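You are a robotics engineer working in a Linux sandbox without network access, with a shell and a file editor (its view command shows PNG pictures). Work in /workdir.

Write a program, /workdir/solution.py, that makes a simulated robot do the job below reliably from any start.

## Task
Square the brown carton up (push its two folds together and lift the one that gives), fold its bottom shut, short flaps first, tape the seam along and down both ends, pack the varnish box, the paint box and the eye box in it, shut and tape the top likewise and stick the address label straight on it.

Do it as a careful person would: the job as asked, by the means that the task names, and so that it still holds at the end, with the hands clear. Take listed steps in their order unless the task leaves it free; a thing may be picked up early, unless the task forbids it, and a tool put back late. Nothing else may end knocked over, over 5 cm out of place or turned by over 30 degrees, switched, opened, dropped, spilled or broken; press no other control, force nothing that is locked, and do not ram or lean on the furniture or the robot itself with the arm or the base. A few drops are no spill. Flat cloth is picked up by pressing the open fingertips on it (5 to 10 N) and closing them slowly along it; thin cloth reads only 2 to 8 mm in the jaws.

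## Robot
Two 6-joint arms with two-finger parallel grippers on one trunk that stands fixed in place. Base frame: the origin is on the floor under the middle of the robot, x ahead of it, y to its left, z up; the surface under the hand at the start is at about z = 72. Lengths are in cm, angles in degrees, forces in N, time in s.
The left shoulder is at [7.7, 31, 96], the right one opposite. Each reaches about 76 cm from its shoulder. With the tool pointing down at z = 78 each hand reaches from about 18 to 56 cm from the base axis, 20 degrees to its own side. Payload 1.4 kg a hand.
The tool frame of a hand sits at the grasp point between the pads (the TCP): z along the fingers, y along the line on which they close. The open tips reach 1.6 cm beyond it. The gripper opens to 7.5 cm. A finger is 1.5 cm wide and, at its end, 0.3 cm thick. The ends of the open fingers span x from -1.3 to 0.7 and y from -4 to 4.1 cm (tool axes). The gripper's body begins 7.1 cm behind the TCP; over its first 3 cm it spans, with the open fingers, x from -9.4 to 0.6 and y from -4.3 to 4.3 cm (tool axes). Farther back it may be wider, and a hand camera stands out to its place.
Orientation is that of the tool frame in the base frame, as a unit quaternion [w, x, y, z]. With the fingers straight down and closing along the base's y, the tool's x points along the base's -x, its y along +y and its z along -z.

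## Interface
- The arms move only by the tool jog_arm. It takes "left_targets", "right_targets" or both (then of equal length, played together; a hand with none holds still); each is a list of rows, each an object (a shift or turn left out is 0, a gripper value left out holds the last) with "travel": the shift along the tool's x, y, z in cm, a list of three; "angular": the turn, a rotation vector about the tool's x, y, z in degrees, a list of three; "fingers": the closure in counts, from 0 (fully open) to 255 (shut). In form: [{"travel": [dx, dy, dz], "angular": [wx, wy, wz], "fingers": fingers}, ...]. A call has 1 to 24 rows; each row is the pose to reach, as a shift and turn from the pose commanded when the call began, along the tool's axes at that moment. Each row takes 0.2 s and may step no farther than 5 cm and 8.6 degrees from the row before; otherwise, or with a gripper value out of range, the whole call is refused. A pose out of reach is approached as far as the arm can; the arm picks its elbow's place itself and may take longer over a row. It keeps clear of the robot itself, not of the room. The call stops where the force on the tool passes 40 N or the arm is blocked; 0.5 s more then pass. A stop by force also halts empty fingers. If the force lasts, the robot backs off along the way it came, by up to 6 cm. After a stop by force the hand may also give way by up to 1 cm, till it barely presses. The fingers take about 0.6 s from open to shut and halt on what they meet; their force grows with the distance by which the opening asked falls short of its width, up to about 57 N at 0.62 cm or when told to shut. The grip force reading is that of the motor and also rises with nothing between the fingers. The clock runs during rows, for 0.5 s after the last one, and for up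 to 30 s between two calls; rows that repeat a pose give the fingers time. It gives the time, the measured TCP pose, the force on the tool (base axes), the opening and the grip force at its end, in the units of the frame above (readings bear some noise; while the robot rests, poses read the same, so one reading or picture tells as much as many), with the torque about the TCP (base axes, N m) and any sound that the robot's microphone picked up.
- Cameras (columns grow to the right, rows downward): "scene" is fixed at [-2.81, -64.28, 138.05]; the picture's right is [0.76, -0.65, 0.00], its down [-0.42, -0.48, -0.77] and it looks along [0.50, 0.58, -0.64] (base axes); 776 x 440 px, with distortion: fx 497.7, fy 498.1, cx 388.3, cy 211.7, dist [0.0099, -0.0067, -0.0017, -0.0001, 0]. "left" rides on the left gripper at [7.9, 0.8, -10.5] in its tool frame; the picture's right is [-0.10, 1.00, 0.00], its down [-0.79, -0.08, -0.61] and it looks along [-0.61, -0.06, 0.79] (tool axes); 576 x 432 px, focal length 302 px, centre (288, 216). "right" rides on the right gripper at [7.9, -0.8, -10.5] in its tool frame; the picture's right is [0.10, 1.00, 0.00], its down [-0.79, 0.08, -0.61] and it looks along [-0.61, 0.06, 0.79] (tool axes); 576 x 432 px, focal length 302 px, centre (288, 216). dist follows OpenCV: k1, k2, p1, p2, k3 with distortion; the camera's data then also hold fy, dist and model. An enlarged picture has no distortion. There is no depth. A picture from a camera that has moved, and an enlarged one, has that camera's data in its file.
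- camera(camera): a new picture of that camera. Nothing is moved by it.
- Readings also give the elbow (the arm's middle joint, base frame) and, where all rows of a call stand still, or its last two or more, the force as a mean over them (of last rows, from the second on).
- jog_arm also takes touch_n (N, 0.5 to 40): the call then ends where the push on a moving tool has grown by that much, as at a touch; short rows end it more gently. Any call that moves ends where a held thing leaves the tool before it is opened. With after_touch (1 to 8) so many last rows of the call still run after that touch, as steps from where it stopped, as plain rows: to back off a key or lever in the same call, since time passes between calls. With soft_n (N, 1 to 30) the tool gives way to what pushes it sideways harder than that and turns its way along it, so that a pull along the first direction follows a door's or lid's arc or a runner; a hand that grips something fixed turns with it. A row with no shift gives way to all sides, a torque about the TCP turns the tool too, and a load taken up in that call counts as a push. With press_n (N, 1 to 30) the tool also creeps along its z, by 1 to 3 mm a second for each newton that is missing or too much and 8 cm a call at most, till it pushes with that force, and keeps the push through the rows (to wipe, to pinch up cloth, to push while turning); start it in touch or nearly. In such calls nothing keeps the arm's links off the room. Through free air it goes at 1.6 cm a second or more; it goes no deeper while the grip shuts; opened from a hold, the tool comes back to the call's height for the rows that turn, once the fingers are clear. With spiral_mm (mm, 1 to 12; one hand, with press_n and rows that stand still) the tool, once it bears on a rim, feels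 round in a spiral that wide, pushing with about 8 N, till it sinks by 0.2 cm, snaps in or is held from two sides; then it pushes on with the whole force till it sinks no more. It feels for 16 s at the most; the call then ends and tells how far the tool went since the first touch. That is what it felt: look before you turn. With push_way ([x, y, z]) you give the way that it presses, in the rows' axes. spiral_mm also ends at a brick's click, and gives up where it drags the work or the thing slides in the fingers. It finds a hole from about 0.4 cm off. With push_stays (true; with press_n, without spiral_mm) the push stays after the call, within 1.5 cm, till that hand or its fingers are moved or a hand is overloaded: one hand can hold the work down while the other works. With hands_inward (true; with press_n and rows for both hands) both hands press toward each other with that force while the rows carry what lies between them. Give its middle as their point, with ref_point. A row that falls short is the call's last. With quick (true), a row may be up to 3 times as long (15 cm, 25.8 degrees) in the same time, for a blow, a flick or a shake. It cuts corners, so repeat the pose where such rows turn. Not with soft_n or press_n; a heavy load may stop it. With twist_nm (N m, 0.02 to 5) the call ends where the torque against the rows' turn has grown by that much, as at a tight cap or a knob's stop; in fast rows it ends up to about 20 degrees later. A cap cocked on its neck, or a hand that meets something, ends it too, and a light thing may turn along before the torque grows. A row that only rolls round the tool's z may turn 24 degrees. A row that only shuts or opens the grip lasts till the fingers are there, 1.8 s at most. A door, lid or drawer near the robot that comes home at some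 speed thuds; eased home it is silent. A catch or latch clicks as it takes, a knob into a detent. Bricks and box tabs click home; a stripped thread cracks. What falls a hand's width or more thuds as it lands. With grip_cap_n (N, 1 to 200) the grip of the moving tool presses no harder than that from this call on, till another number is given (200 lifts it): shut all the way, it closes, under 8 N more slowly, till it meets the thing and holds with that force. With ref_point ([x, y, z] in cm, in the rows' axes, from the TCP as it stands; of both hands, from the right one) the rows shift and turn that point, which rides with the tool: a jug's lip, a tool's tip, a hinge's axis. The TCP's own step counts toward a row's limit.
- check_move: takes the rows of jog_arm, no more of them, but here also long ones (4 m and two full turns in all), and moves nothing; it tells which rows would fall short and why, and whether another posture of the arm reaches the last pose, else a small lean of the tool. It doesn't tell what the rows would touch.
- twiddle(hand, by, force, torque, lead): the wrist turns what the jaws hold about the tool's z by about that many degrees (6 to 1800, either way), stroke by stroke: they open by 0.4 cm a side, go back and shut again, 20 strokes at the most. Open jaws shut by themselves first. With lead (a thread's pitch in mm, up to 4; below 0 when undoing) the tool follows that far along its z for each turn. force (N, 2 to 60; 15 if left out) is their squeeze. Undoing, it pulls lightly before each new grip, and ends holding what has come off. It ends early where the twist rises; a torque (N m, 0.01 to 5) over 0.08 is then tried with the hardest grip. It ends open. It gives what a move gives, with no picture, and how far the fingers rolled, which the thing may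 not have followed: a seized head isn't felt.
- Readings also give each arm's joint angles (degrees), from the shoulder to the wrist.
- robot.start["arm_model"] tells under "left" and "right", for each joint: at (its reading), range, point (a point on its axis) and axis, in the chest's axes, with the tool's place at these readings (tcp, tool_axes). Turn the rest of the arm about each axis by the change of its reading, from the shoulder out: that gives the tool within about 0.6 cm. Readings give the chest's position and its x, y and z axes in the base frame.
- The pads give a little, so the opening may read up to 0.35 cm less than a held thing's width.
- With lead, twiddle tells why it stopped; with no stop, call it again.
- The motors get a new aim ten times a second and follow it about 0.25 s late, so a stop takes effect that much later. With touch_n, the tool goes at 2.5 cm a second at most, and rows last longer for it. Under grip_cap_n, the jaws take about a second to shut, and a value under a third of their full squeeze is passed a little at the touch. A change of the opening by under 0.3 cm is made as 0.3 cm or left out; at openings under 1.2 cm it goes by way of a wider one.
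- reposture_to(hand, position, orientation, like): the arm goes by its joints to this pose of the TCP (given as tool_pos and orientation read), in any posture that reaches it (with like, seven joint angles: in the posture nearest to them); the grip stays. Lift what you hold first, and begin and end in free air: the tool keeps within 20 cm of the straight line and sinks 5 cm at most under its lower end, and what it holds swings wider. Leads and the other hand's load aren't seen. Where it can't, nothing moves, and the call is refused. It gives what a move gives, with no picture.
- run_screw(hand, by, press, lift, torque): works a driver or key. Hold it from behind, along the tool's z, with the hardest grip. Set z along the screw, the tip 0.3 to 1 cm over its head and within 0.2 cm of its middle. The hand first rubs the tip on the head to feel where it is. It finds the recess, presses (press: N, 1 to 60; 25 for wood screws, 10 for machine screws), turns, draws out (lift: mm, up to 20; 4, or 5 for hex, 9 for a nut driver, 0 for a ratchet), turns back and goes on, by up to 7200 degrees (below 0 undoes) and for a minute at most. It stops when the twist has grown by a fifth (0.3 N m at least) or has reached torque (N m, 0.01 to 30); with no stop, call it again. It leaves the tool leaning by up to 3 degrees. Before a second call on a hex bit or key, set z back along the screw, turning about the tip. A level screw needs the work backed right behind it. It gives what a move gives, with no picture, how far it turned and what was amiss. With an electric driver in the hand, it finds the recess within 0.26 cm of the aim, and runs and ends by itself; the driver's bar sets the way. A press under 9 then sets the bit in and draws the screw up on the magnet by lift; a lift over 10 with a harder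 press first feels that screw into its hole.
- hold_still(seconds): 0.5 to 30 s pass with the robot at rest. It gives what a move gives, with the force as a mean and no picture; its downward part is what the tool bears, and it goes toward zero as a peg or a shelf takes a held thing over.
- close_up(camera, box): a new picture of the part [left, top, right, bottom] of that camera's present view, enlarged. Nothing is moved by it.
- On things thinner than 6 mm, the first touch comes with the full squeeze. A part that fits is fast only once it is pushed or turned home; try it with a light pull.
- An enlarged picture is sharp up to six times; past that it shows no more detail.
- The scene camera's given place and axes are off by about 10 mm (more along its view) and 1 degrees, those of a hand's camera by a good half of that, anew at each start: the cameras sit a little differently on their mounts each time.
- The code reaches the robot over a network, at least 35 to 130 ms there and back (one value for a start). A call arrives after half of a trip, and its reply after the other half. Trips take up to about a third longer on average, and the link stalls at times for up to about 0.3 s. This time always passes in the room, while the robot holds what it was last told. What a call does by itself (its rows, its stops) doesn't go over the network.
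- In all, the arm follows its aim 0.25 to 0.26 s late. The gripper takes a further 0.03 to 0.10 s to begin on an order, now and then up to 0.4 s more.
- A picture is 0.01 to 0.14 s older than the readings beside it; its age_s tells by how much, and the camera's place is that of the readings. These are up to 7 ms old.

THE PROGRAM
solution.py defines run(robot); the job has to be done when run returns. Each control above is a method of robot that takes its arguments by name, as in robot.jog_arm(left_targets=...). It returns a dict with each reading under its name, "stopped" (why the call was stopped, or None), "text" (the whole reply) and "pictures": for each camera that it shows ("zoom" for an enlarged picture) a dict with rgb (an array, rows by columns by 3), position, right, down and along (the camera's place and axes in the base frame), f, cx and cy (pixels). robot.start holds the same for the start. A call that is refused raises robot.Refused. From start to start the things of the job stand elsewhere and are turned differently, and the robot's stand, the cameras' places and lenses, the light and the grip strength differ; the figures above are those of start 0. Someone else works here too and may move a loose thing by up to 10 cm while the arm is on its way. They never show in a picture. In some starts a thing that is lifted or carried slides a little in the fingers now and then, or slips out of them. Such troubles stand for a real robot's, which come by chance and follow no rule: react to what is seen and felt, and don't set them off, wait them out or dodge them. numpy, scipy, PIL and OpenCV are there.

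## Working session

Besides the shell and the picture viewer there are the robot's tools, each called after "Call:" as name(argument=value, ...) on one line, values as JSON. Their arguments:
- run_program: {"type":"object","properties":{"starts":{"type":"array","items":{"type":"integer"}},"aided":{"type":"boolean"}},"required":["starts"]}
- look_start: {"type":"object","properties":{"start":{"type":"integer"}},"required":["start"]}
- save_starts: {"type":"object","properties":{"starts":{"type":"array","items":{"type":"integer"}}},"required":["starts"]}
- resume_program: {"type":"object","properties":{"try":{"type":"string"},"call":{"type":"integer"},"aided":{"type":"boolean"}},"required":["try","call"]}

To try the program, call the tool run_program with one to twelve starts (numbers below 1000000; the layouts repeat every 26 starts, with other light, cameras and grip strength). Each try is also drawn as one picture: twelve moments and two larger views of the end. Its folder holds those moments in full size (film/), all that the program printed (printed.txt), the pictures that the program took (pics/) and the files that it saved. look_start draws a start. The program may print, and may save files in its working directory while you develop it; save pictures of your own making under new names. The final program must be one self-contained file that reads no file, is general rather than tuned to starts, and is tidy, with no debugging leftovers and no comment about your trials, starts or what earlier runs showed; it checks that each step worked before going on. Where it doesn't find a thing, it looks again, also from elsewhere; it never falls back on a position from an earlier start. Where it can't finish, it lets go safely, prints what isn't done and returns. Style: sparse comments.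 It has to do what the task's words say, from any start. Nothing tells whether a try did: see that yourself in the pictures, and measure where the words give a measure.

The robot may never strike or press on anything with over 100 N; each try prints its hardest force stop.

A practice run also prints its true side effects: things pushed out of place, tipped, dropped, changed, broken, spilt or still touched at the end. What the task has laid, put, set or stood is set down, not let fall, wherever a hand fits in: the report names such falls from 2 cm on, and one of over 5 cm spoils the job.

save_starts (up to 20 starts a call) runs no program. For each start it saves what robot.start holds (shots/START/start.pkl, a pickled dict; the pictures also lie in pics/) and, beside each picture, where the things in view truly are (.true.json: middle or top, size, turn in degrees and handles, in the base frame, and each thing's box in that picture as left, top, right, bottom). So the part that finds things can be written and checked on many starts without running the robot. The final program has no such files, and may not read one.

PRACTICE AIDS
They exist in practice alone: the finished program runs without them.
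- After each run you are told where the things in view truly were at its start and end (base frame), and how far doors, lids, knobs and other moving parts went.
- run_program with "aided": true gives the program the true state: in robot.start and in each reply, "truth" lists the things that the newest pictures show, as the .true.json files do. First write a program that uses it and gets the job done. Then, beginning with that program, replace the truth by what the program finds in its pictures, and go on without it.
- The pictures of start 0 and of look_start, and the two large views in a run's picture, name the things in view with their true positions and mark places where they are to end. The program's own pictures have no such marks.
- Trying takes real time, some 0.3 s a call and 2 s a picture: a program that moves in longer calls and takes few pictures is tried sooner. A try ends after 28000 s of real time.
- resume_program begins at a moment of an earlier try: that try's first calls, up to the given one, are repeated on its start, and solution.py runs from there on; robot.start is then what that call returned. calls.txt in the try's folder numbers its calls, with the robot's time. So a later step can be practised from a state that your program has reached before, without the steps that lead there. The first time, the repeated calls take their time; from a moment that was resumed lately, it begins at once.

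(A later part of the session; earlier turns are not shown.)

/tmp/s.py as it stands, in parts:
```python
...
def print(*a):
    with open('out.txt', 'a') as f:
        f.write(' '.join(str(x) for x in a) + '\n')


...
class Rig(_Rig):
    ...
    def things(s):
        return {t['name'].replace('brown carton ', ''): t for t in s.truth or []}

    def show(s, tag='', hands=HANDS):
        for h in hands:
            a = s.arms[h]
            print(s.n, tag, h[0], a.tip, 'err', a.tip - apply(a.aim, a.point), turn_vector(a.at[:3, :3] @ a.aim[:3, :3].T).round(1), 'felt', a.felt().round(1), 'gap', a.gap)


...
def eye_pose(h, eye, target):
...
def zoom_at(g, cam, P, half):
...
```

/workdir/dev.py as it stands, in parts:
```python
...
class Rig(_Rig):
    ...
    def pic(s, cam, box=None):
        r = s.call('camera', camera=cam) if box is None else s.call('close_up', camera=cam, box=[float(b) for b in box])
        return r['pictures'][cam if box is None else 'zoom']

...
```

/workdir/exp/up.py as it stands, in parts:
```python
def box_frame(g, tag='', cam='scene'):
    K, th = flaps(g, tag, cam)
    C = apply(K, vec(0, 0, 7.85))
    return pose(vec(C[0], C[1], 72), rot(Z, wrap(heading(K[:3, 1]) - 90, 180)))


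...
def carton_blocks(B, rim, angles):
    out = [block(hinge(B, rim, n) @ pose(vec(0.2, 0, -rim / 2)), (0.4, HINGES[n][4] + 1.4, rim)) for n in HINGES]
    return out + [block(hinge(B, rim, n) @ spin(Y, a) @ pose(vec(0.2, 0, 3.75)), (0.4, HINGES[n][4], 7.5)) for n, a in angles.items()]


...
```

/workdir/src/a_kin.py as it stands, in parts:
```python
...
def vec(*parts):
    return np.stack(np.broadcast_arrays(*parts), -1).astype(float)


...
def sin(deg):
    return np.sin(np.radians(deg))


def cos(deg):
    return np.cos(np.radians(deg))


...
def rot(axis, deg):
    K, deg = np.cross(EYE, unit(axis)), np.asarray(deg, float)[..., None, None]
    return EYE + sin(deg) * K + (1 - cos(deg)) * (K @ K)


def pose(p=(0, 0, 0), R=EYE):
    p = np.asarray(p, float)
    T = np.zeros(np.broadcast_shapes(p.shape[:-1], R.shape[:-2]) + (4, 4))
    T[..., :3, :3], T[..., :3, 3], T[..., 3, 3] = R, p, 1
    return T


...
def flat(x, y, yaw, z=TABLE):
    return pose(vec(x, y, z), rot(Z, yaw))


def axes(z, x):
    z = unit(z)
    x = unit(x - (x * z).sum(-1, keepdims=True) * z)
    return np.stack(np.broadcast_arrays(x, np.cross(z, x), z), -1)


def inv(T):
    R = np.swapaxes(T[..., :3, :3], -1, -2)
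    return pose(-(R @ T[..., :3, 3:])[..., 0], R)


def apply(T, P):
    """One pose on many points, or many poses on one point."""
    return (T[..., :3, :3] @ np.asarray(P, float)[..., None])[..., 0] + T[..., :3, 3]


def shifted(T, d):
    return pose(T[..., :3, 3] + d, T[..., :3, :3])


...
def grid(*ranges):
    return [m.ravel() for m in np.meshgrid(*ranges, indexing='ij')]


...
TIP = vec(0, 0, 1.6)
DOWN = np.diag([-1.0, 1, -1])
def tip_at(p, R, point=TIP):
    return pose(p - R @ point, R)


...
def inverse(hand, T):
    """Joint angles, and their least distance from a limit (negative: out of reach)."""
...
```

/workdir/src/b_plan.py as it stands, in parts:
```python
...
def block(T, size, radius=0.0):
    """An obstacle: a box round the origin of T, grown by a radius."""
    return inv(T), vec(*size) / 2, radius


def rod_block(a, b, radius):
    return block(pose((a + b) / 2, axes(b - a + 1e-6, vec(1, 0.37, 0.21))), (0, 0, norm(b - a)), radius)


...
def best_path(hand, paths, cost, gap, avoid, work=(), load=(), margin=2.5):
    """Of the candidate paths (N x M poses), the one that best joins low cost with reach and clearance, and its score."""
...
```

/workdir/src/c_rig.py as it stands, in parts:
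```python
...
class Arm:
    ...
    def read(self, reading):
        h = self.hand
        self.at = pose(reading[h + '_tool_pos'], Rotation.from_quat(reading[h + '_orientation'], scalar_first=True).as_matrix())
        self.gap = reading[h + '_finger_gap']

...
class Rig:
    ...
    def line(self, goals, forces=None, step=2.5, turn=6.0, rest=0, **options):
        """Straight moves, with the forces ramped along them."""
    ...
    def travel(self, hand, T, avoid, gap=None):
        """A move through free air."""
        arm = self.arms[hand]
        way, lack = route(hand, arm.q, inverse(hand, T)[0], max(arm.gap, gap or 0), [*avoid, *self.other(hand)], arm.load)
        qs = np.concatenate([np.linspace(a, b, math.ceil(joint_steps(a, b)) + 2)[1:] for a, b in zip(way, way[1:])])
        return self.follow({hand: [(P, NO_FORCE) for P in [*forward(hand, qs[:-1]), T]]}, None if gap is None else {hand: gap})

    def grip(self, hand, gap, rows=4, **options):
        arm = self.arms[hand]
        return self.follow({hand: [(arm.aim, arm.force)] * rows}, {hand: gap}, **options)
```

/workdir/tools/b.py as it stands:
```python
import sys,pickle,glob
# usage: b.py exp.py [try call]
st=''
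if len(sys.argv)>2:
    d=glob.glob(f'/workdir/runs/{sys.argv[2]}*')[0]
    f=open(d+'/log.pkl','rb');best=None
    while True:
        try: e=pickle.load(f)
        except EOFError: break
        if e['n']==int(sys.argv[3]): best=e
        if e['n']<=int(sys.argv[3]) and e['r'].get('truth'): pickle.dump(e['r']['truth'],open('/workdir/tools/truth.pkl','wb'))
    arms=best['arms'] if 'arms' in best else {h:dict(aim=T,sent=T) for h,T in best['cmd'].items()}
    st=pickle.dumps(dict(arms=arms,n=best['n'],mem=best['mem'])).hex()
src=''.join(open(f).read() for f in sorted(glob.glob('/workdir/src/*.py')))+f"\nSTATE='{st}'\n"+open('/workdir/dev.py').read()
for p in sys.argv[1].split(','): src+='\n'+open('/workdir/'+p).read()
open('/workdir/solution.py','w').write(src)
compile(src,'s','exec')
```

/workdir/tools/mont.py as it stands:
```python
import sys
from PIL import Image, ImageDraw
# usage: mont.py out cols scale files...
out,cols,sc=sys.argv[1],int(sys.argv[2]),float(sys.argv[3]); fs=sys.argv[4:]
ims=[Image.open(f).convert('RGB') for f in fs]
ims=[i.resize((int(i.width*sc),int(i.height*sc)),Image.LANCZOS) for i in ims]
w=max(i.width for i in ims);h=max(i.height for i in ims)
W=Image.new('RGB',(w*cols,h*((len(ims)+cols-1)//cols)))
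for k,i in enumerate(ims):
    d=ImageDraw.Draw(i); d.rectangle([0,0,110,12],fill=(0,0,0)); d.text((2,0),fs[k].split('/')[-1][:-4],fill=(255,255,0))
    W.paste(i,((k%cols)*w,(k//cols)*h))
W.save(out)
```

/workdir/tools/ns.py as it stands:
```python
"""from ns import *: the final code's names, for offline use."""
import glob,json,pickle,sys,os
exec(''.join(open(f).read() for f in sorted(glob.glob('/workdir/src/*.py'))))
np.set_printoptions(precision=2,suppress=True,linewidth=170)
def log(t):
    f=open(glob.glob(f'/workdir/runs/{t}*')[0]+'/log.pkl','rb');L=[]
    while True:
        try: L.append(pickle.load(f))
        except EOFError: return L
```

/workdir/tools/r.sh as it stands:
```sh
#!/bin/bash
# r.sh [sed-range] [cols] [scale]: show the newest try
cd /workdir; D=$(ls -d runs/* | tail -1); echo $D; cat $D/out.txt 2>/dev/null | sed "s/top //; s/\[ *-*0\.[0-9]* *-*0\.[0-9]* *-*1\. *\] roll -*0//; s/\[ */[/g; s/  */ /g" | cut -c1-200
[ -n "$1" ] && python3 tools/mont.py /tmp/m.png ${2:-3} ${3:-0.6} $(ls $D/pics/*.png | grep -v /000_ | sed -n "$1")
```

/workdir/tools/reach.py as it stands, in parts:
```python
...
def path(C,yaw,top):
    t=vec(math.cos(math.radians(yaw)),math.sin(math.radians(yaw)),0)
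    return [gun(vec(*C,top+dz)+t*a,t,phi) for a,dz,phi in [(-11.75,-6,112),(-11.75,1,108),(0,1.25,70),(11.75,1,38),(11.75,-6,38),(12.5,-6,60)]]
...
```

Call:
resume_program(try="042_start30", call=141, aided=true)

```text
start 30: the program ran to its end; ended at 240 s after 61 calls; force stops 0; side effects: none; picture: runs/046_start30/film.png
truly, at the start (base frame, cm): brown carton middle [38.8, -14.5, 72.2], turned -90.0 degrees; varnish box middle [31.3, 28.8, 74.1], turned 90.0 degrees; brown carton inside top [34.3, -14.5, 79.8], turned -90.0 degrees; paint box middle [27.0, 3.2, 73.6], turned -145.0 degrees; eye box middle [27.3, 19.8, 73.4], turned -170.0 degrees; address label middle [50.3, 12.0, 79.5], turned -90.0 degrees; brown carton left wall middle [38.8, -11.5, 72.8], turned to 2.0 degrees (shut 90.0, open 0.0); brown carton left bottom flap middle [30.3, -11.5, 72.8], turned to 0.0 degrees (shut 90.0, open 0.0); brown carton front bottom flap middle [29.9, -14.5, 72.2], turned to 0.0 degrees (shut 90.0, open 0.0); brown carton left top flap middle [47.3, -11.5, 72.8], turned to 0.0 degrees (shut 90.0, open 0.0); brown carton front top flap middle [47.7, -14.5, 72.2], turned to 0.0 degrees (shut 90.0, open 0.0); label feeder middle [52.9, 12.0, 75.7], turned -90.0 degrees; brown carton back wall middle [38.8, -29.5, 73.1], turned to 178.0 degrees (shut 90.0, open 0.0); brown carton back bottom flap middle [29.9, -29.5, 73.1], turned to 0.0 degrees (shut 90.0, open 0.0); brown carton back top flap middle [47.7, -29.5, 73.1], turned to 0.0 degrees (shut 90.0, open 0.0); brown carton right wall middle [38.8, -32.5, 72.4], turned to 2.0 degrees (shut 90.0, open 0.0)
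truly, at the end (base frame, cm): brown carton middle [34.2, -5.5, 84.6], turned -101.0 degrees; varnish box middle [31.3, 28.8, 74.1], turned 90.0 degrees; paint box middle [27.8, 0.9, 73.6], turned -155.0 degrees; eye box middle [27.3, 19.8, 73.4], turned -170.0 degrees; address label middle [50.3, 12.0, 79.5], turned -90.0 degrees; brown carton front bottom flap middle [37.0, -6.1, 92.3], turned to 47.0 degrees (shut 90.0, open 0.0); brown carton left bottom flap middle [42.9, -0.5, 89.1], turned to 93.3 degrees (shut 90.0, open 0.0); brown carton back bottom flap middle [46.9, -8.5, 92.7], turned to 37.9 degrees (shut 90.0, open 0.0); brown carton right bottom flap middle [40.6, -14.0, 89.4], turned to 88.2 degrees (shut 90.0, open 0.0); brown carton left wall middle [43.7, 3.3, 84.6], turned to 87.8 degrees (shut 90.0, open 0.0); brown carton back wall middle [49.2, -8.9, 84.6], turned to 92.2 degrees (shut 90.0, open 0.0); brown carton right wall middle [39.8, -17.7, 84.6], turned to 87.8 degrees (shut 90.0, open 0.0); brown carton front top flap middle [34.3, -5.6, 75.8], turned to 0.2 degrees (shut 90.0, open 0.0); brown carton left top flap middle [43.7, 3.3, 76.2], turned to -0.1 degrees (shut 90.0, open 0.0); brown carton right top flap middle [39.7, -17.7, 76.2], turned to 0.1 degrees (shut 90.0, open 0.0); brown carton back top flap middle [49.1, -8.9, 75.8], turned to 1.3 degrees (shut 90.0, open 0.0)
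truly, parts that move: brown carton left wall turns from 90 (shut) to 0 (open) degrees: 2 at the start, 2 to 87.9 on the way, 87.8 at the end; brown carton left bottom flap turns from 90 (shut) to 0 (open) degrees: 0 at the start, 0 to 117.6 on the way, 93.3 at the end; brown carton front bottom flap turns from 90 (shut) to 0 (open) degrees: 0 at the start, -0.5 to 90.4 on the way, 47 at the end; brown carton left top flap turns from 90 (shut) to 0 (open) degrees: 0 at the start, -0.1 to 0 on the way, -0.1 at the end; brown carton front top flap turns from 90 (shut) to 0 (open) degrees: 0 at the start, -0.3 to 0.9 on the way, 0.2 at the end; brown carton back wall turns from 90 (shut) to 0 (open) degrees: 178 at the start, 92.1 to 178 on the way, 92.2 at the end; brown carton back bottom flap turns from 90 (shut) to 0 (open) degrees: 0 at the start, -0.2 to 77.1 on the way, 37.9 at the end; brown carton back top flap turns from 90 (shut) to 0 (open) degrees: 0 at the start, 0 to 1.8 on the way, 1.3 at the end
```

```bash
cd /workdir; tools/r.sh
```

```text
runs/046_start30
142 free C [41.2 -7.2 84.6] hd -11 th 87.1 Br=62
crimp right right score 2.4 10 -10 90 3.0
146 C [41.2 -7.2 84.6] hd -11 th 87.4 Bl=93 Br=113
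148 4.8 C [41.2 -7. 84.6] hd -11 th 87.4 Bl=93 Br=125
 gap 4.84 [1.27 2.96 -4.04]
150 3.6 C [41.3 -6.6 84.6] hd -11 th 87.4 Bl=93 Br=140
 gap 3.48 [1.08 2.97 -4.39]
STOP 151 stopped in row 2 (right hand): the held thing left the tool; the commanded pose is now the measured one
152 2.5 C [41.4 -6.3 84.6] hd -11 th 87.4 Bl=93 Br=153
 gap 2.4 [0.94 3.04 -4.69]
154 1.5 C [41.4 -6.1 84.7] hd -11 th 87.4 Bl=93 Br=166
 gap 1.4 [0.61 3. -4.83]
158 before C [40.9 -6.8 84.6] hd -8 th 87.4 Bl=93 Br=94
fold far right score 1.7 flank 49 back -0 z [0.41 0.72 -0.56] [0.41 0.72 -0.56] x [-0.28 -0.48 -0.83]
back near left score 0.0 [0.82 -0.48 -0.31] [0.21 0.76 -0.61]
166 15/15 n=5.0 C [41.8 -6.9 84.6] hd -10 th 87.4 Bb=15 Bl=93 Br=92
 [2.95 -0.77 -4. ] [-0.04 0.12 6.29]
169 40/40 n=5.0 C [41.8 -6.9 84.6] hd -10 th 87.4 Bb=39 Bl=93 Br=92
 [3.31 -0.52 -4.4 ] [2.76 0.13 4.89]
172 75/75 n=3.8 C [41.8 -6.9 84.6] hd -10 th 87.4 Bb=71 Bl=93 Br=92
 [1.15 -0.23 -3.8 ] [5.05 0.12 1.7 ]
180 after C [41.8 -6.9 84.6] hd -10 th 87.4 Bb=38 Bl=93 Br=89
181 before C [41.8 -6.9 84.6] hd -10 th 87.4 Bb=38 Bl=93 Br=89
fold near left score 6.3 flank 31 back -6 z [-0.32 -0.56 -0.77] [-0.32 -0.56 -0.77] x [0.38 0.66 -0.64]
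back far right score 17.4 [0. 0.74 -0.67] [-0.17 -0.66 -0.73]
189 20/15 n=5.0 C [41.7 -6.9 84.6] hd -10 th 87.7 Bb=38 Bf=24 Bl=93 Br=88
 [3.56 -0.59 -3.1 ] [1.49 0.26 5.77]
192 40/45 n=4.4 C [41.9 -7. 84.6] hd -11 th 87.9 Bb=38 Bf=45 Bl=93 Br=88 Tb=2
 [4.7 -1.3 -5. ] [3.3 0.24 4.65]
195 70/70 n=4.4 C [41.9 -7. 84.6] hd -11 th 87.9 Bb=38 Bf=76 Bl=93 Br=88 Tb=2
 [1.19 -0.4 -5. ] [6.13 0.02 2.57]
202 after C [41.8 -6.9 84.6] hd -11 th 87.8 Bb=38 Bf=47 Bl=93 Br=88
```

```bash
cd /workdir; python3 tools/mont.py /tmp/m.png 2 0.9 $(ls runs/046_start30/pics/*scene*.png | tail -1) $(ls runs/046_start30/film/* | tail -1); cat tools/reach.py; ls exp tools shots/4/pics
```

```text
import sys,math; sys.path.insert(0,'tools')
from vt import *
def inv(s,p,R):
    w=p-R@vec(4.4,0,16.63)-vec(6,30*s,96)
    yaw=math.atan2(w[1],w[0]);c,n=math.cos(yaw),math.sin(yaw)
    M=np.array([[c,n,0],[-n,c,0],[0,0,1]])@R@HAND0.T
    side=math.asin(max(-1,min(1,M[1,0])));pitch=math.atan2(-M[2,0],M[0,0]);roll=math.atan2(-M[1,2],M[1,1])
    r,h=math.hypot(w[0],w[1])-2-7.4*math.cos(pitch),w[2]+7.4*math.sin(pitch)
    d,fore=math.hypot(r,h),math.hypot(24.5,6)
    bend=math.acos(max(-1,min(1,(d*d-26.4**2-fore**2)/(2*26.4*fore))))
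    q2=math.degrees(math.atan2(r,h)-math.atan2(fore*math.sin(bend),26.4+fore*math.cos(bend)))
    q3=math.degrees(bend+math.atan2(6,24.5))
    q=vec(-s*math.degrees(yaw),q2,q3,math.degrees(pitch)-q2-q3+90,90+s*math.degrees(side),-s*math.degrees(roll))
    return q,min((q-LOW).min(),(HIGH-q).min(),(26.4+fore-.3-d)*8)
def grasp(kind,ga,ug):
    c,s=math.cos(math.radians(ga)),math.sin(math.radians(ga))
    z=vec(s,0,-c); x=vec(c,0,s)*(1 if kind=='A' else -1)
    return pose(vec(ug,-1.7,0),axes(z,x))
def gun(P,t,phi):
    c,s=math.cos(math.radians(phi)),math.sin(math.radians(phi))
    u=-(t*c+Z*s); v=-(t*s-Z*c); R=np.column_stack([u,v,np.cross(u,v)])
    return pose(P-R@vec(14.1,-5,0),R)
def path(C,yaw,top):
    t=vec(math.cos(math.radians(yaw)),math.sin(math.radians(yaw)),0)
    return [gun(vec(*C,top+dz)+t*a,t,phi) for a,dz,phi in [(-11.75,-6,112),(-11.75,1,108),(0,1.25,70),(11.75,1,38),(11.75,-6,38),(12.5,-6,60)]]
if __name__=='__main__':
  for kind in 'AB':
    res=[]
    for yaw in range(-180,180,15):
        best=(-99,)
        for cx in (38,44):
          for cy in (-35,-25,-15,-5):
            Ps=path((cx,cy),yaw,82.1)+path((cx,cy),yaw,89.6)
            for ga in (-20,0,15,30,45):
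              for ug in (-5,-11):
                H=grasp(kind,ga,ug); m=99
                for G in Ps:
                    T=G@H; m=min(m,inv(-1,T[:3,3],T[:3,:3])[1])
                    if m<best[0]: break
                if m>best[0]: best=(round(m,1),cx,cy,ga,ug)
        print(kind,yaw,best)
exp:
e1.py
sq.py
tripod.py
up.py

shots/4/pics:
000_left.json
000_left.png
000_left.true.json
000_right.json
000_right.png
000_right.true.json
000_scene.json
000_scene.png
000_scene.true.json

tools:
b.py
dry.py
mont.py
ns.py
r.sh
reach.py
truth.pkl
vt.py
```

View /tmp/m.png

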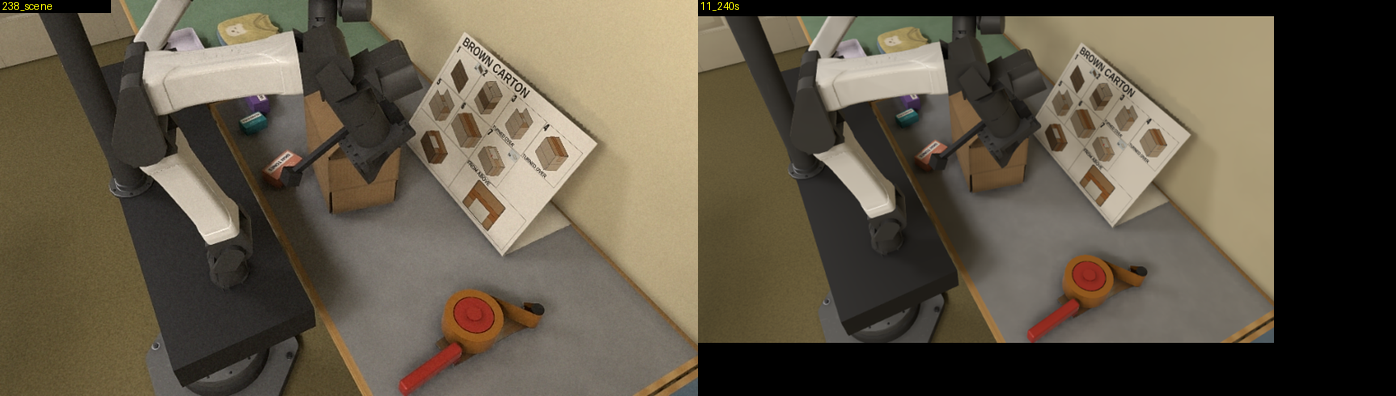

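```bash
cd /workdir; ls pics | head -30; python3 - <<'E'
import json
for f in ('right','scene','left'):
    for t in json.load(open(f'shots/4/pics/000_{f}.true.json'))['things']:
        if 'carton' not in t['name']: print(f,t)
E
cat > exp/e2.py <<'E'
@guarded
def run(g):
    A = dict(near=47, far=38, left=90, right=90)
    avoid = [block(flat(69.2, -22, 0, 85.3), (19.3, 42, 26.5))]
    B = box_frame(g, 'free')
    blocks = avoid + carton_blocks(B, 17.6, A)
    g.travel('right', eye_pose('right', vec(40, -28, 104), vec(66, -22, 86)), blocks, gap=7.5)
    g.pic('right'); g.pic('right', [100, 40, 476, 322])
    g.travel('right', eye_pose('right', vec(42, -52, 98), vec(50, -56, 74)), blocks)
    g.pic('right'); print(g.things().get('tape gun'), [t for t in g.things()])
    zoom_at(g, 'right', vec(58, -58, 74), 110)
E
python3 tools/b.py exp/up.py,exp/e2.py 046 202 && python3 tools/dry.py 30
```

```text
right {'name': 'varnish box', 'centre': [31.3, 28.8, 74.1], 'size': [10.5, 4.3, 4.3], 'yaw': 90.0, 'tilt': 0, 'foot_top_z': [72.0, 76.3]}
right {'name': 'paint box', 'centre': [27.0, 3.2, 73.6], 'size': [9.0, 5.0, 3.2], 'yaw': -145.0, 'tilt': 0, 'foot_top_z': [72.0, 75.2], 'box': [475, 0, 563, 63]}
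right {'name': 'eye box', 'centre': [27.3, 19.8, 73.4], 'size': [6.2, 4.0, 2.8], 'yaw': -170.0, 'tilt': 0, 'foot_top_z': [72.0, 74.8]}
right {'name': 'address label', 'centre': [50.3, 12.0, 79.5], 'size': [7.6, 11.4, 0.0], 'yaw': -90.0, 'tilt': 0, 'foot_top_z': [79.4, 79.6], 'box': [454, 202, 564, 271]}
right {'name': 'label feeder', 'centre': [52.9, 12.0, 75.7], 'size': [12.0, 11.8, 7.5], 'yaw': -90.0, 'tilt': 0, 'foot_top_z': [72.0, 79.5], 'box': [413, 187, 560, 283]}
right {'name': 'leaflet', 'centre': [69.2, -22.0, 85.3], 'size': [42.0, 19.3, 26.5], 'yaw': -90.0, 'tilt': 0, 'foot_top_z': [72.0, 98.5], 'box': [36, 240, 359, 432]}
scene {'name': 'varnish box', 'centre': [31.3, 28.8, 74.1], 'size': [10.5, 4.3, 4.3], 'yaw': 90.0, 'tilt': 0, 'foot_top_z': [72.0, 76.3], 'box': [261, 127, 295, 161]}
scene {'name': 'paint box', 'centre': [27.0, 3.2, 73.6], 'size': [9.0, 5.0, 3.2], 'yaw': -145.0, 'tilt': 0, 'foot_top_z': [72.0, 75.2], 'box': [311, 186, 336, 220]}
scene {'name': 'eye box', 'centre': [27.3, 19.8, 73.4], 'size': [6.2, 4.0, 2.8], 'yaw': -170.0, 'tilt': 0, 'foot_top_z': [72.0, 74.8], 'box': [275, 158, 300, 182]}
scene {'name': 'address label', 'centre': [50.3, 12.0, 79.5], 'size': [7.6, 11.4, 0.0], 'yaw': -90.0, 'tilt': 0, 'foot_top_z': [79.4, 79.6], 'box': [339, 112, 377, 137]}
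scene {'name': 'label feeder', 'centre': [52.9, 12.0, 75.7], 'size': [12.0, 11.8, 7.5], 'yaw': -90.0, 'tilt': 0, 'foot_top_z': [72.0, 79.5], 'box': [342, 105, 382, 139]}
scene {'name': 'leaflet', 'centre': [69.2, -22.0, 85.3], 'size': [42.0, 19.3, 26.5], 'yaw': -90.0, 'tilt': 0, 'foot_top_z': [72.0, 98.5], 'box': [420, 62, 578, 233]}
left {'name': 'varnish box', 'centre': [31.3, 28.8, 74.1], 'size': [10.5, 4.3, 4.3], 'yaw': 90.0, 'tilt': 0, 'foot_top_z': [72.0, 76.3], 'box': [362, 33, 489, 103]}
left {'name': 'paint box', 'centre': [27.0, 3.2, 73.6], 'size': [9.0, 5.0, 3.2], 'yaw': -145.0, 'tilt': 0, 'foot_top_z': [72.0, 75.2], 'box': [104, 0, 216, 112]}
left {'name': 'eye box', 'centre': [27.3, 19.8, 73.4], 'size': [6.2, 4.0, 2.8], 'yaw': -170.0, 'tilt': 0, 'foot_top_z': [72.0, 74.8], 'box': [298, 0, 354, 78]}
left {'name': 'address label', 'centre': [50.3, 12.0, 79.5], 'size': [7.6, 11.4, 0.0], 'yaw': -90.0, 'tilt': 0, 'foot_top_z': [79.4, 79.6], 'box': [244, 215, 314, 283]}
left {'name': 'label feeder', 'centre': [52.9, 12.0, 75.7], 'size': [12.0, 11.8, 7.5], 'yaw': -90.0, 'tilt': 0, 'foot_top_z': [72.0, 79.5], 'box': [234, 201, 331, 295]}
left {'name': 'leaflet', 'centre': [69.2, -22.0, 85.3], 'size': [42.0, 19.3, 26.5], 'yaw': -90.0, 'tilt': 0, 'foot_top_z': [72.0, 98.5], 'box': [0, 267, 243, 432]}
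None ['brown carton', 'varnish box', 'paint box', 'eye box', 'address label', 'front bottom flap', 'left bottom flap', 'back bottom flap', 'right bottom flap', 'left wall', 'back wall', 'right wall', 
calls 8 rows 24
```

Call:
resume_program(try="046_start30", call=202, aided=true)

```text
start 30: the program ran to its end; ended at 246 s after 8 calls; force stops 0; side effects: none; picture: runs/047_start30/film.png
truly, at the start (base frame, cm): brown carton middle [38.8, -14.5, 72.2], turned -90.0 degrees; varnish box middle [31.3, 28.8, 74.1], turned 90.0 degrees; brown carton inside top [34.3, -14.5, 79.8], turned -90.0 degrees; paint box middle [27.0, 3.2, 73.6], turned -145.0 degrees; eye box middle [27.3, 19.8, 73.4], turned -170.0 degrees; address label middle [50.3, 12.0, 79.5], turned -90.0 degrees; brown carton left wall middle [38.8, -11.5, 72.8], turned to 2.0 degrees (shut 90.0, open 0.0); brown carton left bottom flap middle [30.3, -11.5, 72.8], turned to 0.0 degrees (shut 90.0, open 0.0); brown carton front bottom flap middle [29.9, -14.5, 72.2], turned to 0.0 degrees (shut 90.0, open 0.0); brown carton left top flap middle [47.3, -11.5, 72.8], turned to 0.0 degrees (shut 90.0, open 0.0); brown carton front top flap middle [47.7, -14.5, 72.2], turned to 0.0 degrees (shut 90.0, open 0.0); label feeder middle [52.9, 12.0, 75.7], turned -90.0 degrees; brown carton back wall middle [38.8, -29.5, 73.1], turned to 178.0 degrees (shut 90.0, open 0.0); brown carton back bottom flap middle [29.9, -29.5, 73.1], turned to 0.0 degrees (shut 90.0, open 0.0); brown carton back top flap middle [47.7, -29.5, 73.1], turned to 0.0 degrees (shut 90.0, open 0.0); brown carton right wall middle [38.8, -32.5, 72.4], turned to 2.0 degrees (shut 90.0, open 0.0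)
truly, at the end (base frame, cm): brown carton middle [34.2, -5.5, 84.6], turned -101.0 degrees; varnish box middle [31.3, 28.8, 74.1], turned 90.0 degrees; paint box middle [27.8, 0.9, 73.6], turned -155.0 degrees; eye box middle [27.3, 19.8, 73.4], turned -170.0 degrees; address label middle [50.3, 12.0, 79.5], turned -90.0 degrees; brown carton front bottom flap middle [37.0, -6.1, 92.3], turned to 47.0 degrees (shut 90.0, open 0.0); brown carton left bottom flap middle [42.9, -0.5, 89.1], turned to 93.3 degrees (shut 90.0, open 0.0); red tape gun middle [40.1, -54.9, 74.9], turned 8.0 degrees; brown carton back bottom flap middle [46.9, -8.5, 92.7], turned to 37.9 degrees (shut 90.0, open 0.0); brown carton left wall middle [43.7, 3.3, 84.6], turned to 87.8 degrees (shut 90.0, open 0.0); brown carton back wall middle [49.2, -8.9, 84.6], turned to 92.2 degrees (shut 90.0, open 0.0); brown carton right wall middle [39.8, -17.7, 84.6], turned to 87.8 degrees (shut 90.0, open 0.0); brown carton front top flap middle [34.3, -5.6, 75.8], turned to 0.2 degrees (shut 90.0, open 0.0); brown carton left top flap middle [43.7, 3.3, 76.2], turned to -0.1 degrees (shut 90.0, open 0.0); brown carton right top flap middle [39.7, -17.7, 76.2], turned to 0.1 degrees (shut 90.0, open 0.0); brown carton back top flap middle [49.1, -8.9, 75.8], turned to 1.3 degrees (shut 90.0, open 0.0)
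truly, parts that move: brown carton left wall turns from 90 (shut) to 0 (open) degrees: 2 at the start, 2 to 87.9 on the way, 87.8 at the end; brown carton left bottom flap turns from 90 (shut) to 0 (open) degrees: 0 at the start, 0 to 117.6 on the way, 93.3 at the end; brown carton front bottom flap turns from 90 (shut) to 0 (open) degrees: 0 at the start, -0.5 to 90.4 on the way, 47 at the end; brown carton left top flap turns from 90 (shut) to 0 (open) degrees: 0 at the start, -0.1 to 0 on the way, -0.1 at the end; brown carton front top flap turns from 90 (shut) to 0 (open) degrees: 0 at the start, -0.3 to 0.9 on the way, 0.2 at the end; brown carton back wall turns from 90 (shut) to 0 (open) degrees: 178 at the start, 92.1 to 178 on the way, 92.2 at the end; brown carton back bottom flap turns from 90 (shut) to 0 (open) degrees: 0 at the start, -0.2 to 77.1 on the way, 37.9 at the end; brown carton back top flap turns from 90 (shut) to 0 (open) degrees: 0 at the start, 0 to 1.8 on the way, 1.3 at the end
```

```bash
cd /workdir; tools/r.sh; D=$(ls -d runs/* | tail -1); python3 tools/mont.py /tmp/m.png 2 1.0 $(ls $D/pics/*zoom*.png | tail -2) $(ls $D/pics/*right*.png | tail -2)
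```

```text
runs/047_start30
203 free C [41.8 -6.9 84.6] hd -11 th 87.8 Bb=38 Bf=47 Bl=93 Br=88
None ['brown carton', 'varnish box', 'paint box', 'eye box', 'address label', 'front bottom flap', 'left bottom flap', 'red tape gun', 'back bottom flap', 'right bottom flap', 'left wall', 'back wall'
```

View /tmp/m.png

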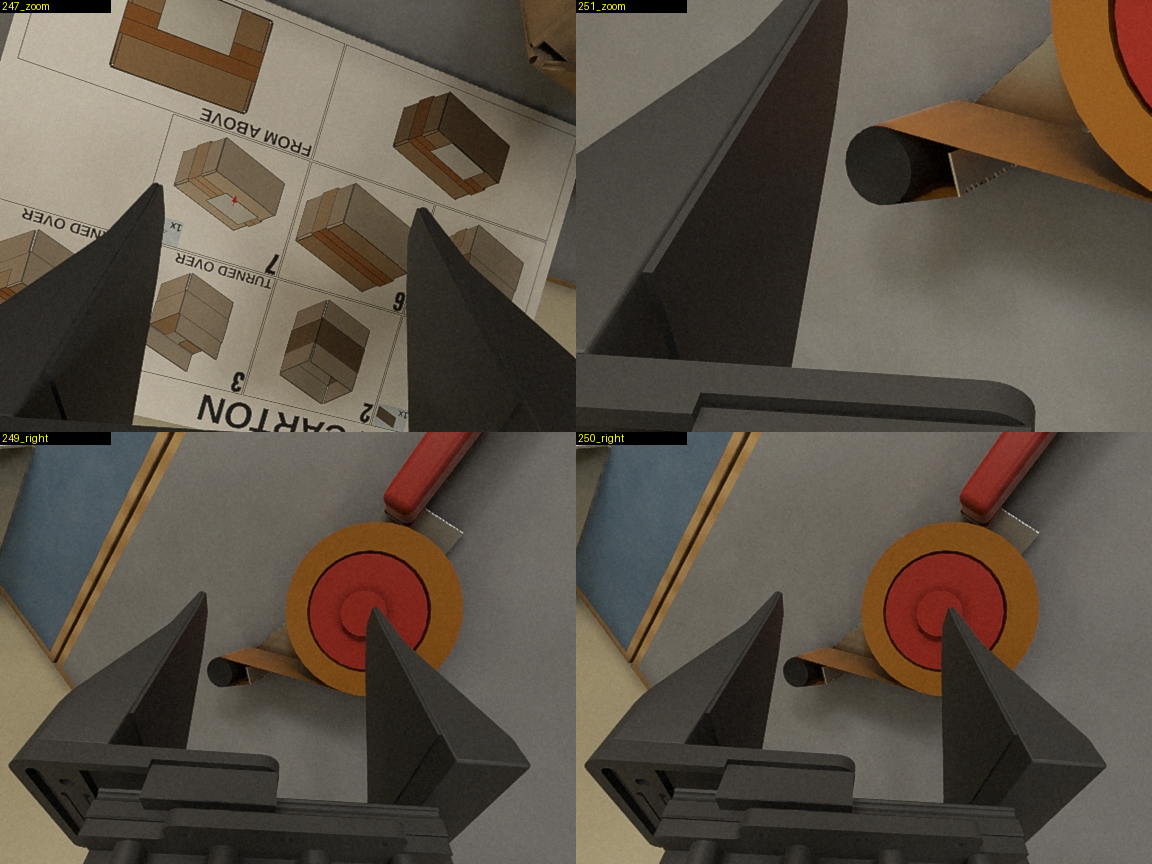

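```bash
cd /workdir; cat > exp/gun.py <<'E'
ROLLER = vec(14.1, -5, 0)
GUN_RODS = [(vec(-14.5, -1.7, 0), vec(-2.5, -1.7, 0), 1.9), (vec(3.4, 0.8, 0), vec(3.5, 0.8, 0), 5.5), (vec(8, -2.5, 0), vec(13, -4.5, 0), 2.6)]


def gun_grip(tilt, along, turned=1):
    return pose(vec(along, -1.7, -0.4), axes(vec(sin(tilt), 0, -cos(tilt)), vec(turned * cos(tilt), 0, turned * sin(tilt))))


def gun_at(B, y, z, phi, x=0):
    """The gun with its roller's middle at (x, y, z) of the carton and its handle phi above the way ahead."""
    u, v = vec(0, -cos(phi), -sin(phi)), vec(0, -sin(phi), cos(phi))
    return B @ tip_at(vec(x, y, z), np.stack([u, v, np.cross(u, v)], -1), ROLLER)


def true_gun(g):
    t = next(t for n, t in g.things().items() if 'tape gun' in n)
    return flat(*t['centre'][:2], t['yaw'], t['centre'][2])


def take_gun(g, G, B, rim, avoid):
    tilt, along = grid(np.arange(5, 36, 2.5), np.arange(-9, -4.4, 0.5))
    grips = gun_grip(tilt, along)
    stroke = [gun_at(B, y, rim + z, phi) for y, z, phi in ((-12, -5, 100), (-12, 1, 100), (0, 1.3, 70), (12, 1, 40), (12, -5, 40), (13, -5, 65))]
    paths = np.stack([P @ grips for P in (shifted(G, 7 * Z), G, *stroke)], 1)
    i, score = best_path('right', paths, ((tilt - 22) / 15) ** 2 + ((along + 5) / 3) ** 2, 5, [], margin=1)
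    print('gun', score, tilt[i], along[i], inverse('right', paths[i])[1].round())
    arm = g.right
    arm.point = TIP
    g.travel('right', paths[i, 0], avoid + [rod_block(apply(G, a), apply(G, b), r) for a, b, r in GUN_RODS], gap=6)
    g.line({'right': paths[i, 1]}, step=1.5, rest=1)
    g.grip('right', 0, rows=5, grip_cap_n=200)
    H = inv(grips[i])
    arm.point, arm.weight, arm.weight_at = apply(H, ROLLER), 5.4, apply(H, vec(2.5, 0, 0))
    arm.load = [(apply(H, a), apply(H, b), r) for a, b, r in GUN_RODS]
    g.line({'right': paths[i, 0]}, step=1.2, rest=1)
    g.mem['grip'] = grips[i]


def hold_shut(g, B, rim, A, avoid, y=6.5):
    lean, way, roll = grid(np.arange(20, 61, 5), np.arange(-20, 21, 10), (90, 270))
    Rs = B[:3, :3] @ rot(Z, way) @ rot(X, -lean) @ DOWN @ rot(Z, roll)
    paths = np.stack([tip_at(apply(B, vec(0, y, rim + z)), Rs) for z in (8, 0.4)], 1)
    i, score = best_path('left', paths, ((lean - 45) / 10) ** 2 + (way / 10) ** 2, 7.5, avoid, carton_blocks(B, rim, dict(near=90, far=90)))
    print('hold', score, lean[i], way[i], roll[i], Rs[i][:, 2], Rs[i][:, 0])
    g.left.point = TIP
    g.travel('left', paths[i, 0], avoid + carton_blocks(B, rim, A), gap=7.5)
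    g.line({'left': paths[i, 1]}, {'left': -12 * Z}, step=0.8, rest=2)
E
cat > exp/e2.py <<'E'
@guarded
def run(g):
    A = dict(near=47, far=38, left=90, right=90)
    avoid = [block(flat(69.2, -22, 0, 85.3), (19.3, 42, 26.5))]
    g.pic('right')
    G = flat(40.1, -54.9, 8, 74.9)
    B = box_frame(g, 'free')
    rim = 17.6
    blocks = avoid + carton_blocks(B, rim, A)
    take_gun(g, G, B, rim, blocks)
    g.show('lifted', ['right'])
    hold_shut(g, B, rim, A, avoid)
    B = box_frame(g, 'held', 'left'); g.show('held', ['left'])
    g.travel('right', gun_at(B, -16, rim - 4, 98) @ g.mem['grip'], blocks)
    g.line({'right': g.right.aim}, rest=1)
    g.show('ready', ['right'])
    g.pic('scene'); print([t for n, t in g.things().items() if 'gun' in n or 'tape' in n])
    g.pic('left'); g.pic('right')
E
python3 tools/b.py exp/up.py,exp/gun.py,exp/e2.py 047 210 && python3 tools/dry.py 30 v
```

```text
212 free C [41.8 -6.9 84.6] hd -11 top [-0.  0. -1.] roll -0 th 87.8 Bb=38 Bf=47 Bl=93 Br=88
gun 248.3749802386589 5.0 -4.5 [ -5.  -5.  16.  29.  20. -13.  -2.  13.]
HALT the right hand cannot reach [ 36. -57.  82.] [-49.  31. 106.  41.  86. 123.] [('run', 717), ('take_gun', 688), ('travel', 395), ('follow', 441)]
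calls 2 rows 0
```

```bash
cd /workdir; cat > /tmp/a.py <<'E'
import sys; sys.path.insert(0,'tools')
from ns import *
exec(open('exp/gun.py').read())
G = flat(40.1, -54.9, 8, 74.9)
B=flat(41.8,-6.9,-11); rim=17.6
stroke = [gun_at(B, y, rim + z, phi) for y, z, phi in ((-12, -5, 100), (-12, 1, 100), (0, 1.3, 70), (12, 1, 45), (12, -5, 45), (13, -5, 65))]
for tilt in (0,10,20,30,40):
  for along in (-4.5,-7):
    H=gun_grip(tilt,along)
    P=np.array([p@H for p in (shifted(G,7*Z),G,*stroke)])
    q,room=inverse('right',P)
    print(tilt,along,room.round(),q[1].round(),q[5].round())
E
python3 /tmp/a.py
```

```text
0 -4.5 [-7. -7. 12. 24. 21. 13. 13. 14.] [-47.  41. 106.  33.  90. 125.] [ 64.  59.  45. -14. 165. -45.]
0 -7 [-3. -3. 16. 29. 20. -4.  7. 14.] [-51.  39. 110.  31.  90. 121.] [ 65.  73.  14.   3. 166. -45.]
10 -4.5 [ -3.  -3.  21.  34.  20. -35. -20.  14.] [-51.  40. 113.  23.  81. 121.] [ 64.  69.  14.  49. 169.  -4.]
10 -7 [  0.   0.  26.  39.  20. -54. -38.  11.] [-55.  38. 116.  22.  81. 118.] [ 64.  68.  14.  52. 170.  -3.]
20 -4.5 [ -1.  -1.  30.  44.  24. -99. -83. -20.] [-55.  40. 118.  13.  72. 119.] [ 63.  67.  14.  92. 166.  37.]
20 -7 [   3.    3.   35.   50.   24. -119. -102.  -36.] [-59.  39. 120.  13.  72. 115.] [ 63.  67.  14.  95. 166.  39.]
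30 -4.5 [   1.    1.   40.   54.   20. -137. -121.  -53.] [-58.  42. 122.   3.  63. 117.] [ 62.  68.  14. 111. 159.  55.]
30 -7 [   5.    5.   46.   55.   10. -156. -139.  -69.] [-62.  41. 124.   5.  62. 113.] [ 62.  67.  14. 113. 159.  56.]
40 -4.5 [   2.    2.   50.   47.  -10. -164. -147.  -79.] [-61.  45. 124.  -6.  53. 116.] [ 60.  68.  14. 120. 151.  62.]
40 -7 [   7.    7.   55.   42.  -20. -182. -165.  -95.] [-65.  45. 125.  -4.  52. 111.] [ 61.  67.  14. 122. 150.  63.]
```

```bash
cd /workdir; cat > /tmp/a.py <<'E'
import sys; sys.path.insert(0,'tools')
from ns import *
exec(open('exp/gun.py').read())
for tilt,along in ((0,-5),(10,-5),(20,-6),(28,-6)):
  H=gun_grip(tilt,along)
  print('tilt',tilt)
  for cx in (36,42,48):
    row=[]
    for cy in (-30,-24,-18,-12,-6,0):
      ok=[]
      for hd in range(-40,71,5):
        B=flat(cx,cy,hd)
        P=np.array([gun_at(B, y, rim + z, phi)@H for rim in (17.6,10.4) for y, z, phi in ((-14, -5, 95), (-12, 1, 95), (0, 1.3, 70), (12, 1, 46), (12, -5, 46), (13, -5, 65))])
        if inverse('right',P)[1].min()>4: ok.append(hd)
      row.append('%d:%s'%(cy,(ok[0],ok[-1]) if ok else '-'))
    print(' ',cx,' '.join(row))
print()
for s in range(26):
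    tr={}
    for f in glob.glob(f'shots/{s}/pics/*.true.json'):
        for t in json.load(open(f))['things']: tr[t['name']]=t
    f=lambda k:(lambda t:'(%.0f,%.0f)%.0f'%(*t[0]['centre'][:2],t[0]['yaw']) if t else '-')([t for n,t in tr.items() if n.endswith(k)])
    print(s,'C',f('brown carton'),'G',f('gun'),'L',f('leaflet'),'v',f('varnish box'),'p',f('paint box'),'e',f('eye box'),'F',f('feeder'))
E
python3 /tmp/a.py
```

```text
tilt 0
  36 -30:(-10, 0) -24:(0, 10) -18:(10, 25) -12:(15, 35) -6:(15, 50) 0:(10, 60)
  42 -30:(-20, 5) -24:(-10, 15) -18:(-5, 25) -12:(0, 40) -6:(-5, 50) 0:(5, 60)
  48 -30:(-35, 15) -24:(-25, 20) -18:(-25, 30) -12:(-15, 40) -6:(0, 50) 0:(10, 65)
tilt 10
  36 -30:(-20, 20) -24:(-10, 35) -18:(0, 45) -12:(0, 60) -6:(0, 70) 0:(15, 70)
  42 -30:(-30, 25) -24:(-25, 35) -18:(-20, 50) -12:(-10, 60) -6:(5, 70) 0:(15, 70)
  48 -30:(-35, 35) -24:(-25, 40) -18:(-15, 50) -12:(-5, 65) -6:(5, 70) 0:(15, 70)
tilt 20
  36 -30:(-25, 40) -24:(-15, 50) -18:(-5, 60) -12:(5, 70) -6:(15, 70) 0:(25, 70)
  42 -30:(-25, 35) -24:(-15, 45) -18:(-5, 55) -12:(5, 65) -6:(15, 70) 0:(25, 70)
  48 -30:(-20, 40) -24:(-10, 45) -18:(0, 50) -12:(10, 55) -6:(20, 55) 0:(25, 55)
tilt 28
  36 -30:(-15, 45) -24:(-5, 55) -18:(5, 65) -12:(15, 70) -6:(25, 70) 0:(35, 70)
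  42 -30:(-15, 40) -24:(-5, 50) -18:(5, 55) -12:(15, 60) -6:(25, 60) 0:(35, 60)
  48 -30:(-10, 30) -24:(0, 35) -18:(5, 45) -12:(15, 45) -6:(25, 50) 0:(35, 50)

0 C (45,-16)-122 G - L - v (36,8)95 p (46,8)126 e (45,21)63 F -
1 C (34,-15)-90 G - L (64,-26)-92 v (47,15)96 p (28,20)-146 e (33,1)19 F -
2 C (51,-21)-70 G - L - v (42,8)-131 p (56,20)82 e (45,21)25 F (56,2)-104
3 C (43,-12)-78 G - L - v (52,24)-13 p (54,10)-84 e (62,6)-154 F -
4 C (39,-14)-90 G - L (69,-22)-90 v (31,29)90 p (27,3)-145 e (27,20)-170 F (53,12)-90
5 C - G - L - v (30,1)90 p (43,-7)-99 e (49,13)163 F -
6 C (45,-24)-89 G - L - v (46,13)144 p (33,14)-100 e (40,-3)-171 F -
7 C (50,-19)-88 G - L - v (41,2)-89 p (59,25)-7 e (47,12)164 F -
8 C (44,-20)-90 G - L - v (32,3)-90 p (48,7)90 e (31,16)61 F -
9 C - G - L - v (36,30)-94 p (42,12)-89 e (49,27)93 F (54,12)-108
10 C - G - L - v (31,16)-85 p (51,12)73 e (42,13)-93 F -
11 C (36,-22)-78 G - L - v (30,-3)-179 p (36,22)-175 e (43,-0)-81 F (55,4)-76
12 C (43,-22)-89 G - L - v (36,11)140 p (40,-2)-154 e (38,23)108 F -
13 C (36,-6)-80 G - L (68,-15)-89 v (32,23)-7 p (39,13)85 e (44,27)-158 F (60,16)-79
14 C (40,-0)-98 G - L - v (27,18)-90 p (36,18)-90 e (38,28)-127 F -
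15 C (47,-17)-89 G - L - v (41,2)-89 p (55,10)170 e (45,22)-134 F -
16 C (46,-15)-92 G - L - v (44,14)21 p (42,5)4 e (38,29)-117 F -
17 C (44,-22)-89 G - L - v (30,-3)-49 p (42,-3)-49 e (33,15)-34 F -
18 C (36,-6)-65 G - L - v (31,13)88 p (45,14)138 e (32,32)112 F (52,30)-58
19 C (43,-10)-83 G - L - v (45,23)-121 p (43,9)11 e (33,12)169 F (62,14)-55
20 C (43,-10)-77 G - L - v (40,21)-48 p (59,31)-127 e (49,9)-17 F (70,14)-78
21 C (39,-10)-90 G - L - v (43,30)-133 p (47,6)173 e (29,29)164 F -
22 C (46,-10)-88 G - L - v (47,16)124 p (56,16)98 e (49,32)-75 F -
23 C (48,-1)-94 G - L - v (48,22)-103 p (54,37)-104 e (40,36)145 F (61,20)-105
24 C (43,-13)-65 G - L - v (47,13)-133 p (36,21)-94 e (47,27)14 F -
25 C (39,-20)-90 G - L - v (28,-2)-62 p (38,-1)-148 e (38,21)71 F -
```

```bash
cd /workdir; cat exp/sq.py; cat tools/vt.py | head -60
```

```text
def true_flat(g):
    t = g.things()['inside']
    R = rot(Z, t['yaw'] + 90)
    return pose(vec(t['top'][0], t['top'][1], 72) + 4.5 * R[:, 0], R)


def square(g, K):
    L, R = g.left, g.right
    Q = K[:3, :3]
    n = Q[:, 1]
    RL = Q @ rot(X, -26) @ rot(Y, -3) @ DOWN
    RR = Q @ rot(X, 29) @ rot(Y, -3) @ DOWN
    gl, gr = 0.2, 1.25
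    L.point, R.point = vec(0, -gl / 2 - 0.3, 1.6), vec(0, gr / 2 + 0.3, 1.6)
    left = lambda y, z: pose(apply(K, vec(-1, y, z)) - RL @ L.point, RL)
    right = lambda y, z: pose(apply(K, vec(-1, y, z)) - RR @ R.point, RR)
    here = lambda a: apply(inv(K), a.tip)
    g.swing(dict(left=left(12.5, 12), right=right(-28, 14)), gaps=dict(left=gl, right=gr))
    g.line(dict(left=left(12.5, 2), right=right(-28, 3)))
    g.line(dict(left=left(12.5, -0.7), right=right(-28, 0)), step=1, rest=1); g.show('table')
    zl, zr = here(L)[2], here(R)[2]
    g.line(dict(left=left(8.5, zl - 0.6), right=right(-23.5, zr - 0.5)), step=1, rest=1); g.show('touch')
    yl, yr = here(L)[1], here(R)[1]
    F = lambda f, down=0: dict(left=-n * f - Z * (3 + f / 4), right=n * f - Z * down)
    g.line(dict(left=left(yl, zl), right=right(yr, zr)), F(12, 2), rest=1)
    g.line(dict(left=left(yl, zl), right=right(yr, zr + 3)), F(14), step=0.7, rest=1)
    for f in range(16, 36, 2):
        ok = g.line(dict(left=left(yl, zl), right=right(yr, zr + 3)), F(f), rest=2)
        if flaps(g, f, 'right', [280, 200, 320, 230])[1] > 5 or DRY or not ok:
            break
    else:
        raise Halt('shut')
    g.show('gave')
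    yl, yr = here(L)[1], here(R)[1]
    y0 = yr + 15 * cos(15)
    def corner(a, r=15):
        return y0 - r * cos(a), zr - 0.5 + r * sin(a)
    for a, f in [(22, 14), (35, 10), (50, 8), (65, 6), (80, 5)]:
        g.line(dict(left=left(yl, zl), right=right(*corner(a))), F(f, f * a / 70), step=1.5); g.show(a, ['right']); flaps(g, a, cam='right')


def over_bend(g):
    L, R = g.left, g.right
    K, th = flaps(g)
    n = unit(K[:3, 1] * (1, 1, 0))
    T0, T1 = R.at, L.aim
    arm = lambda a: 15 * (-n * cos(a) + Z * sin(a))
    at = lambda a, r=1: shifted(T0, arm(a) * r - arm(th))
    F = lambda a: dict(right=-arm(a) * 0.7 + np.cross(arm(a), K[:3, 0]) * 0.2)
    g.line(dict(right=at(th)), F(th))
    g.line(dict(left=shifted(T1, 1.5 * n + 7 * Z)))
    g.line(dict(left=shifted(T1, 12 * n + 22 * Z - 5 * X) @ pose(vec(0, 0, 0), rot(Y, 10))))
    for a in (100, 112, 124, 137):
        g.line(dict(right=at(a)), F(a) if a < 115 else dict(right=-9 * Z), step=1.2); flaps(g, a)
    g.line(dict(right=at(115, 1.02)), step=1.5)
    g.line(dict(right=at(98, 1.3)), step=1.5)
    L.point = R.point = TIP
    return flaps(g)
import json,glob,pickle,sys,numpy as np,cv2
sys.path.insert(0,'/workdir')
from kin import *
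np.set_printoptions(precision=2,suppress=True,linewidth=160)
def loadpic(f):
    f=glob.glob(f)[0]
    p={k:(np.array(v) if isinstance(v,list) else v) for k,v in json.load(open(f[:-4]+'.json')).items()}
    p['rgb']=cv2.imread(f)[:,:,::-1].copy(); return p
def proj(p,P):
    d=np.asarray(P,float)-p['position'];z=d@p['along']
    x,y=(d@p['right'])/z,(d@p['down'])/z
    if 'dist' in p:
        k1,k2,p1,p2,k3=p['dist'];r=x*x+y*y;s=1+k1*r+k2*r*r+k3*r**3
        x,y=x*s+2*p1*x*y+p2*(r+2*x*x),y*s+p1*(r+2*y*y)+2*p2*x*y
    return np.stack([p['cx']+p['f']*x,p['cy']+p.get('fy',p['f'])*y],-1)
def ortho(p,O,U,V,w,h,k=20):
    a,b=np.meshgrid((np.arange(int(w*k))/k-w/2),-(np.arange(int(h*k))/k-h/2))
    P=np.asarray(O)+a[...,None]*U+b[...,None]*V
    m=proj(p,P).astype(np.float32)
    im=cv2.remap(p['rgb'],m[...,0],m[...,1],cv2.INTER_LINEAR)
    return im
def grid(im,w,h,k,step=2):
    im=im.copy()
    for a in range(-int(w/2)//step*step+step,int(w/2)+1,step):
        for b in range(-int(h/2)//step*step+step,int(h/2)+1,step):
            cv2.circle(im,(int((a+w/2)*k),int((h/2-b)*k)),2 if a%10==0 or b%10==0 else 1,(0,255,255) if a and b else (0,255,0),-1)
    return im
def save(f,im): cv2.imwrite(f,im[:,:,::-1])
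def log(t):
    f=open(glob.glob(f'/workdir/runs/{t}*')[0]+'/log.pkl','rb');L=[]
    while True:
        try: L.append(pickle.load(f))
        except EOFError: return L
```

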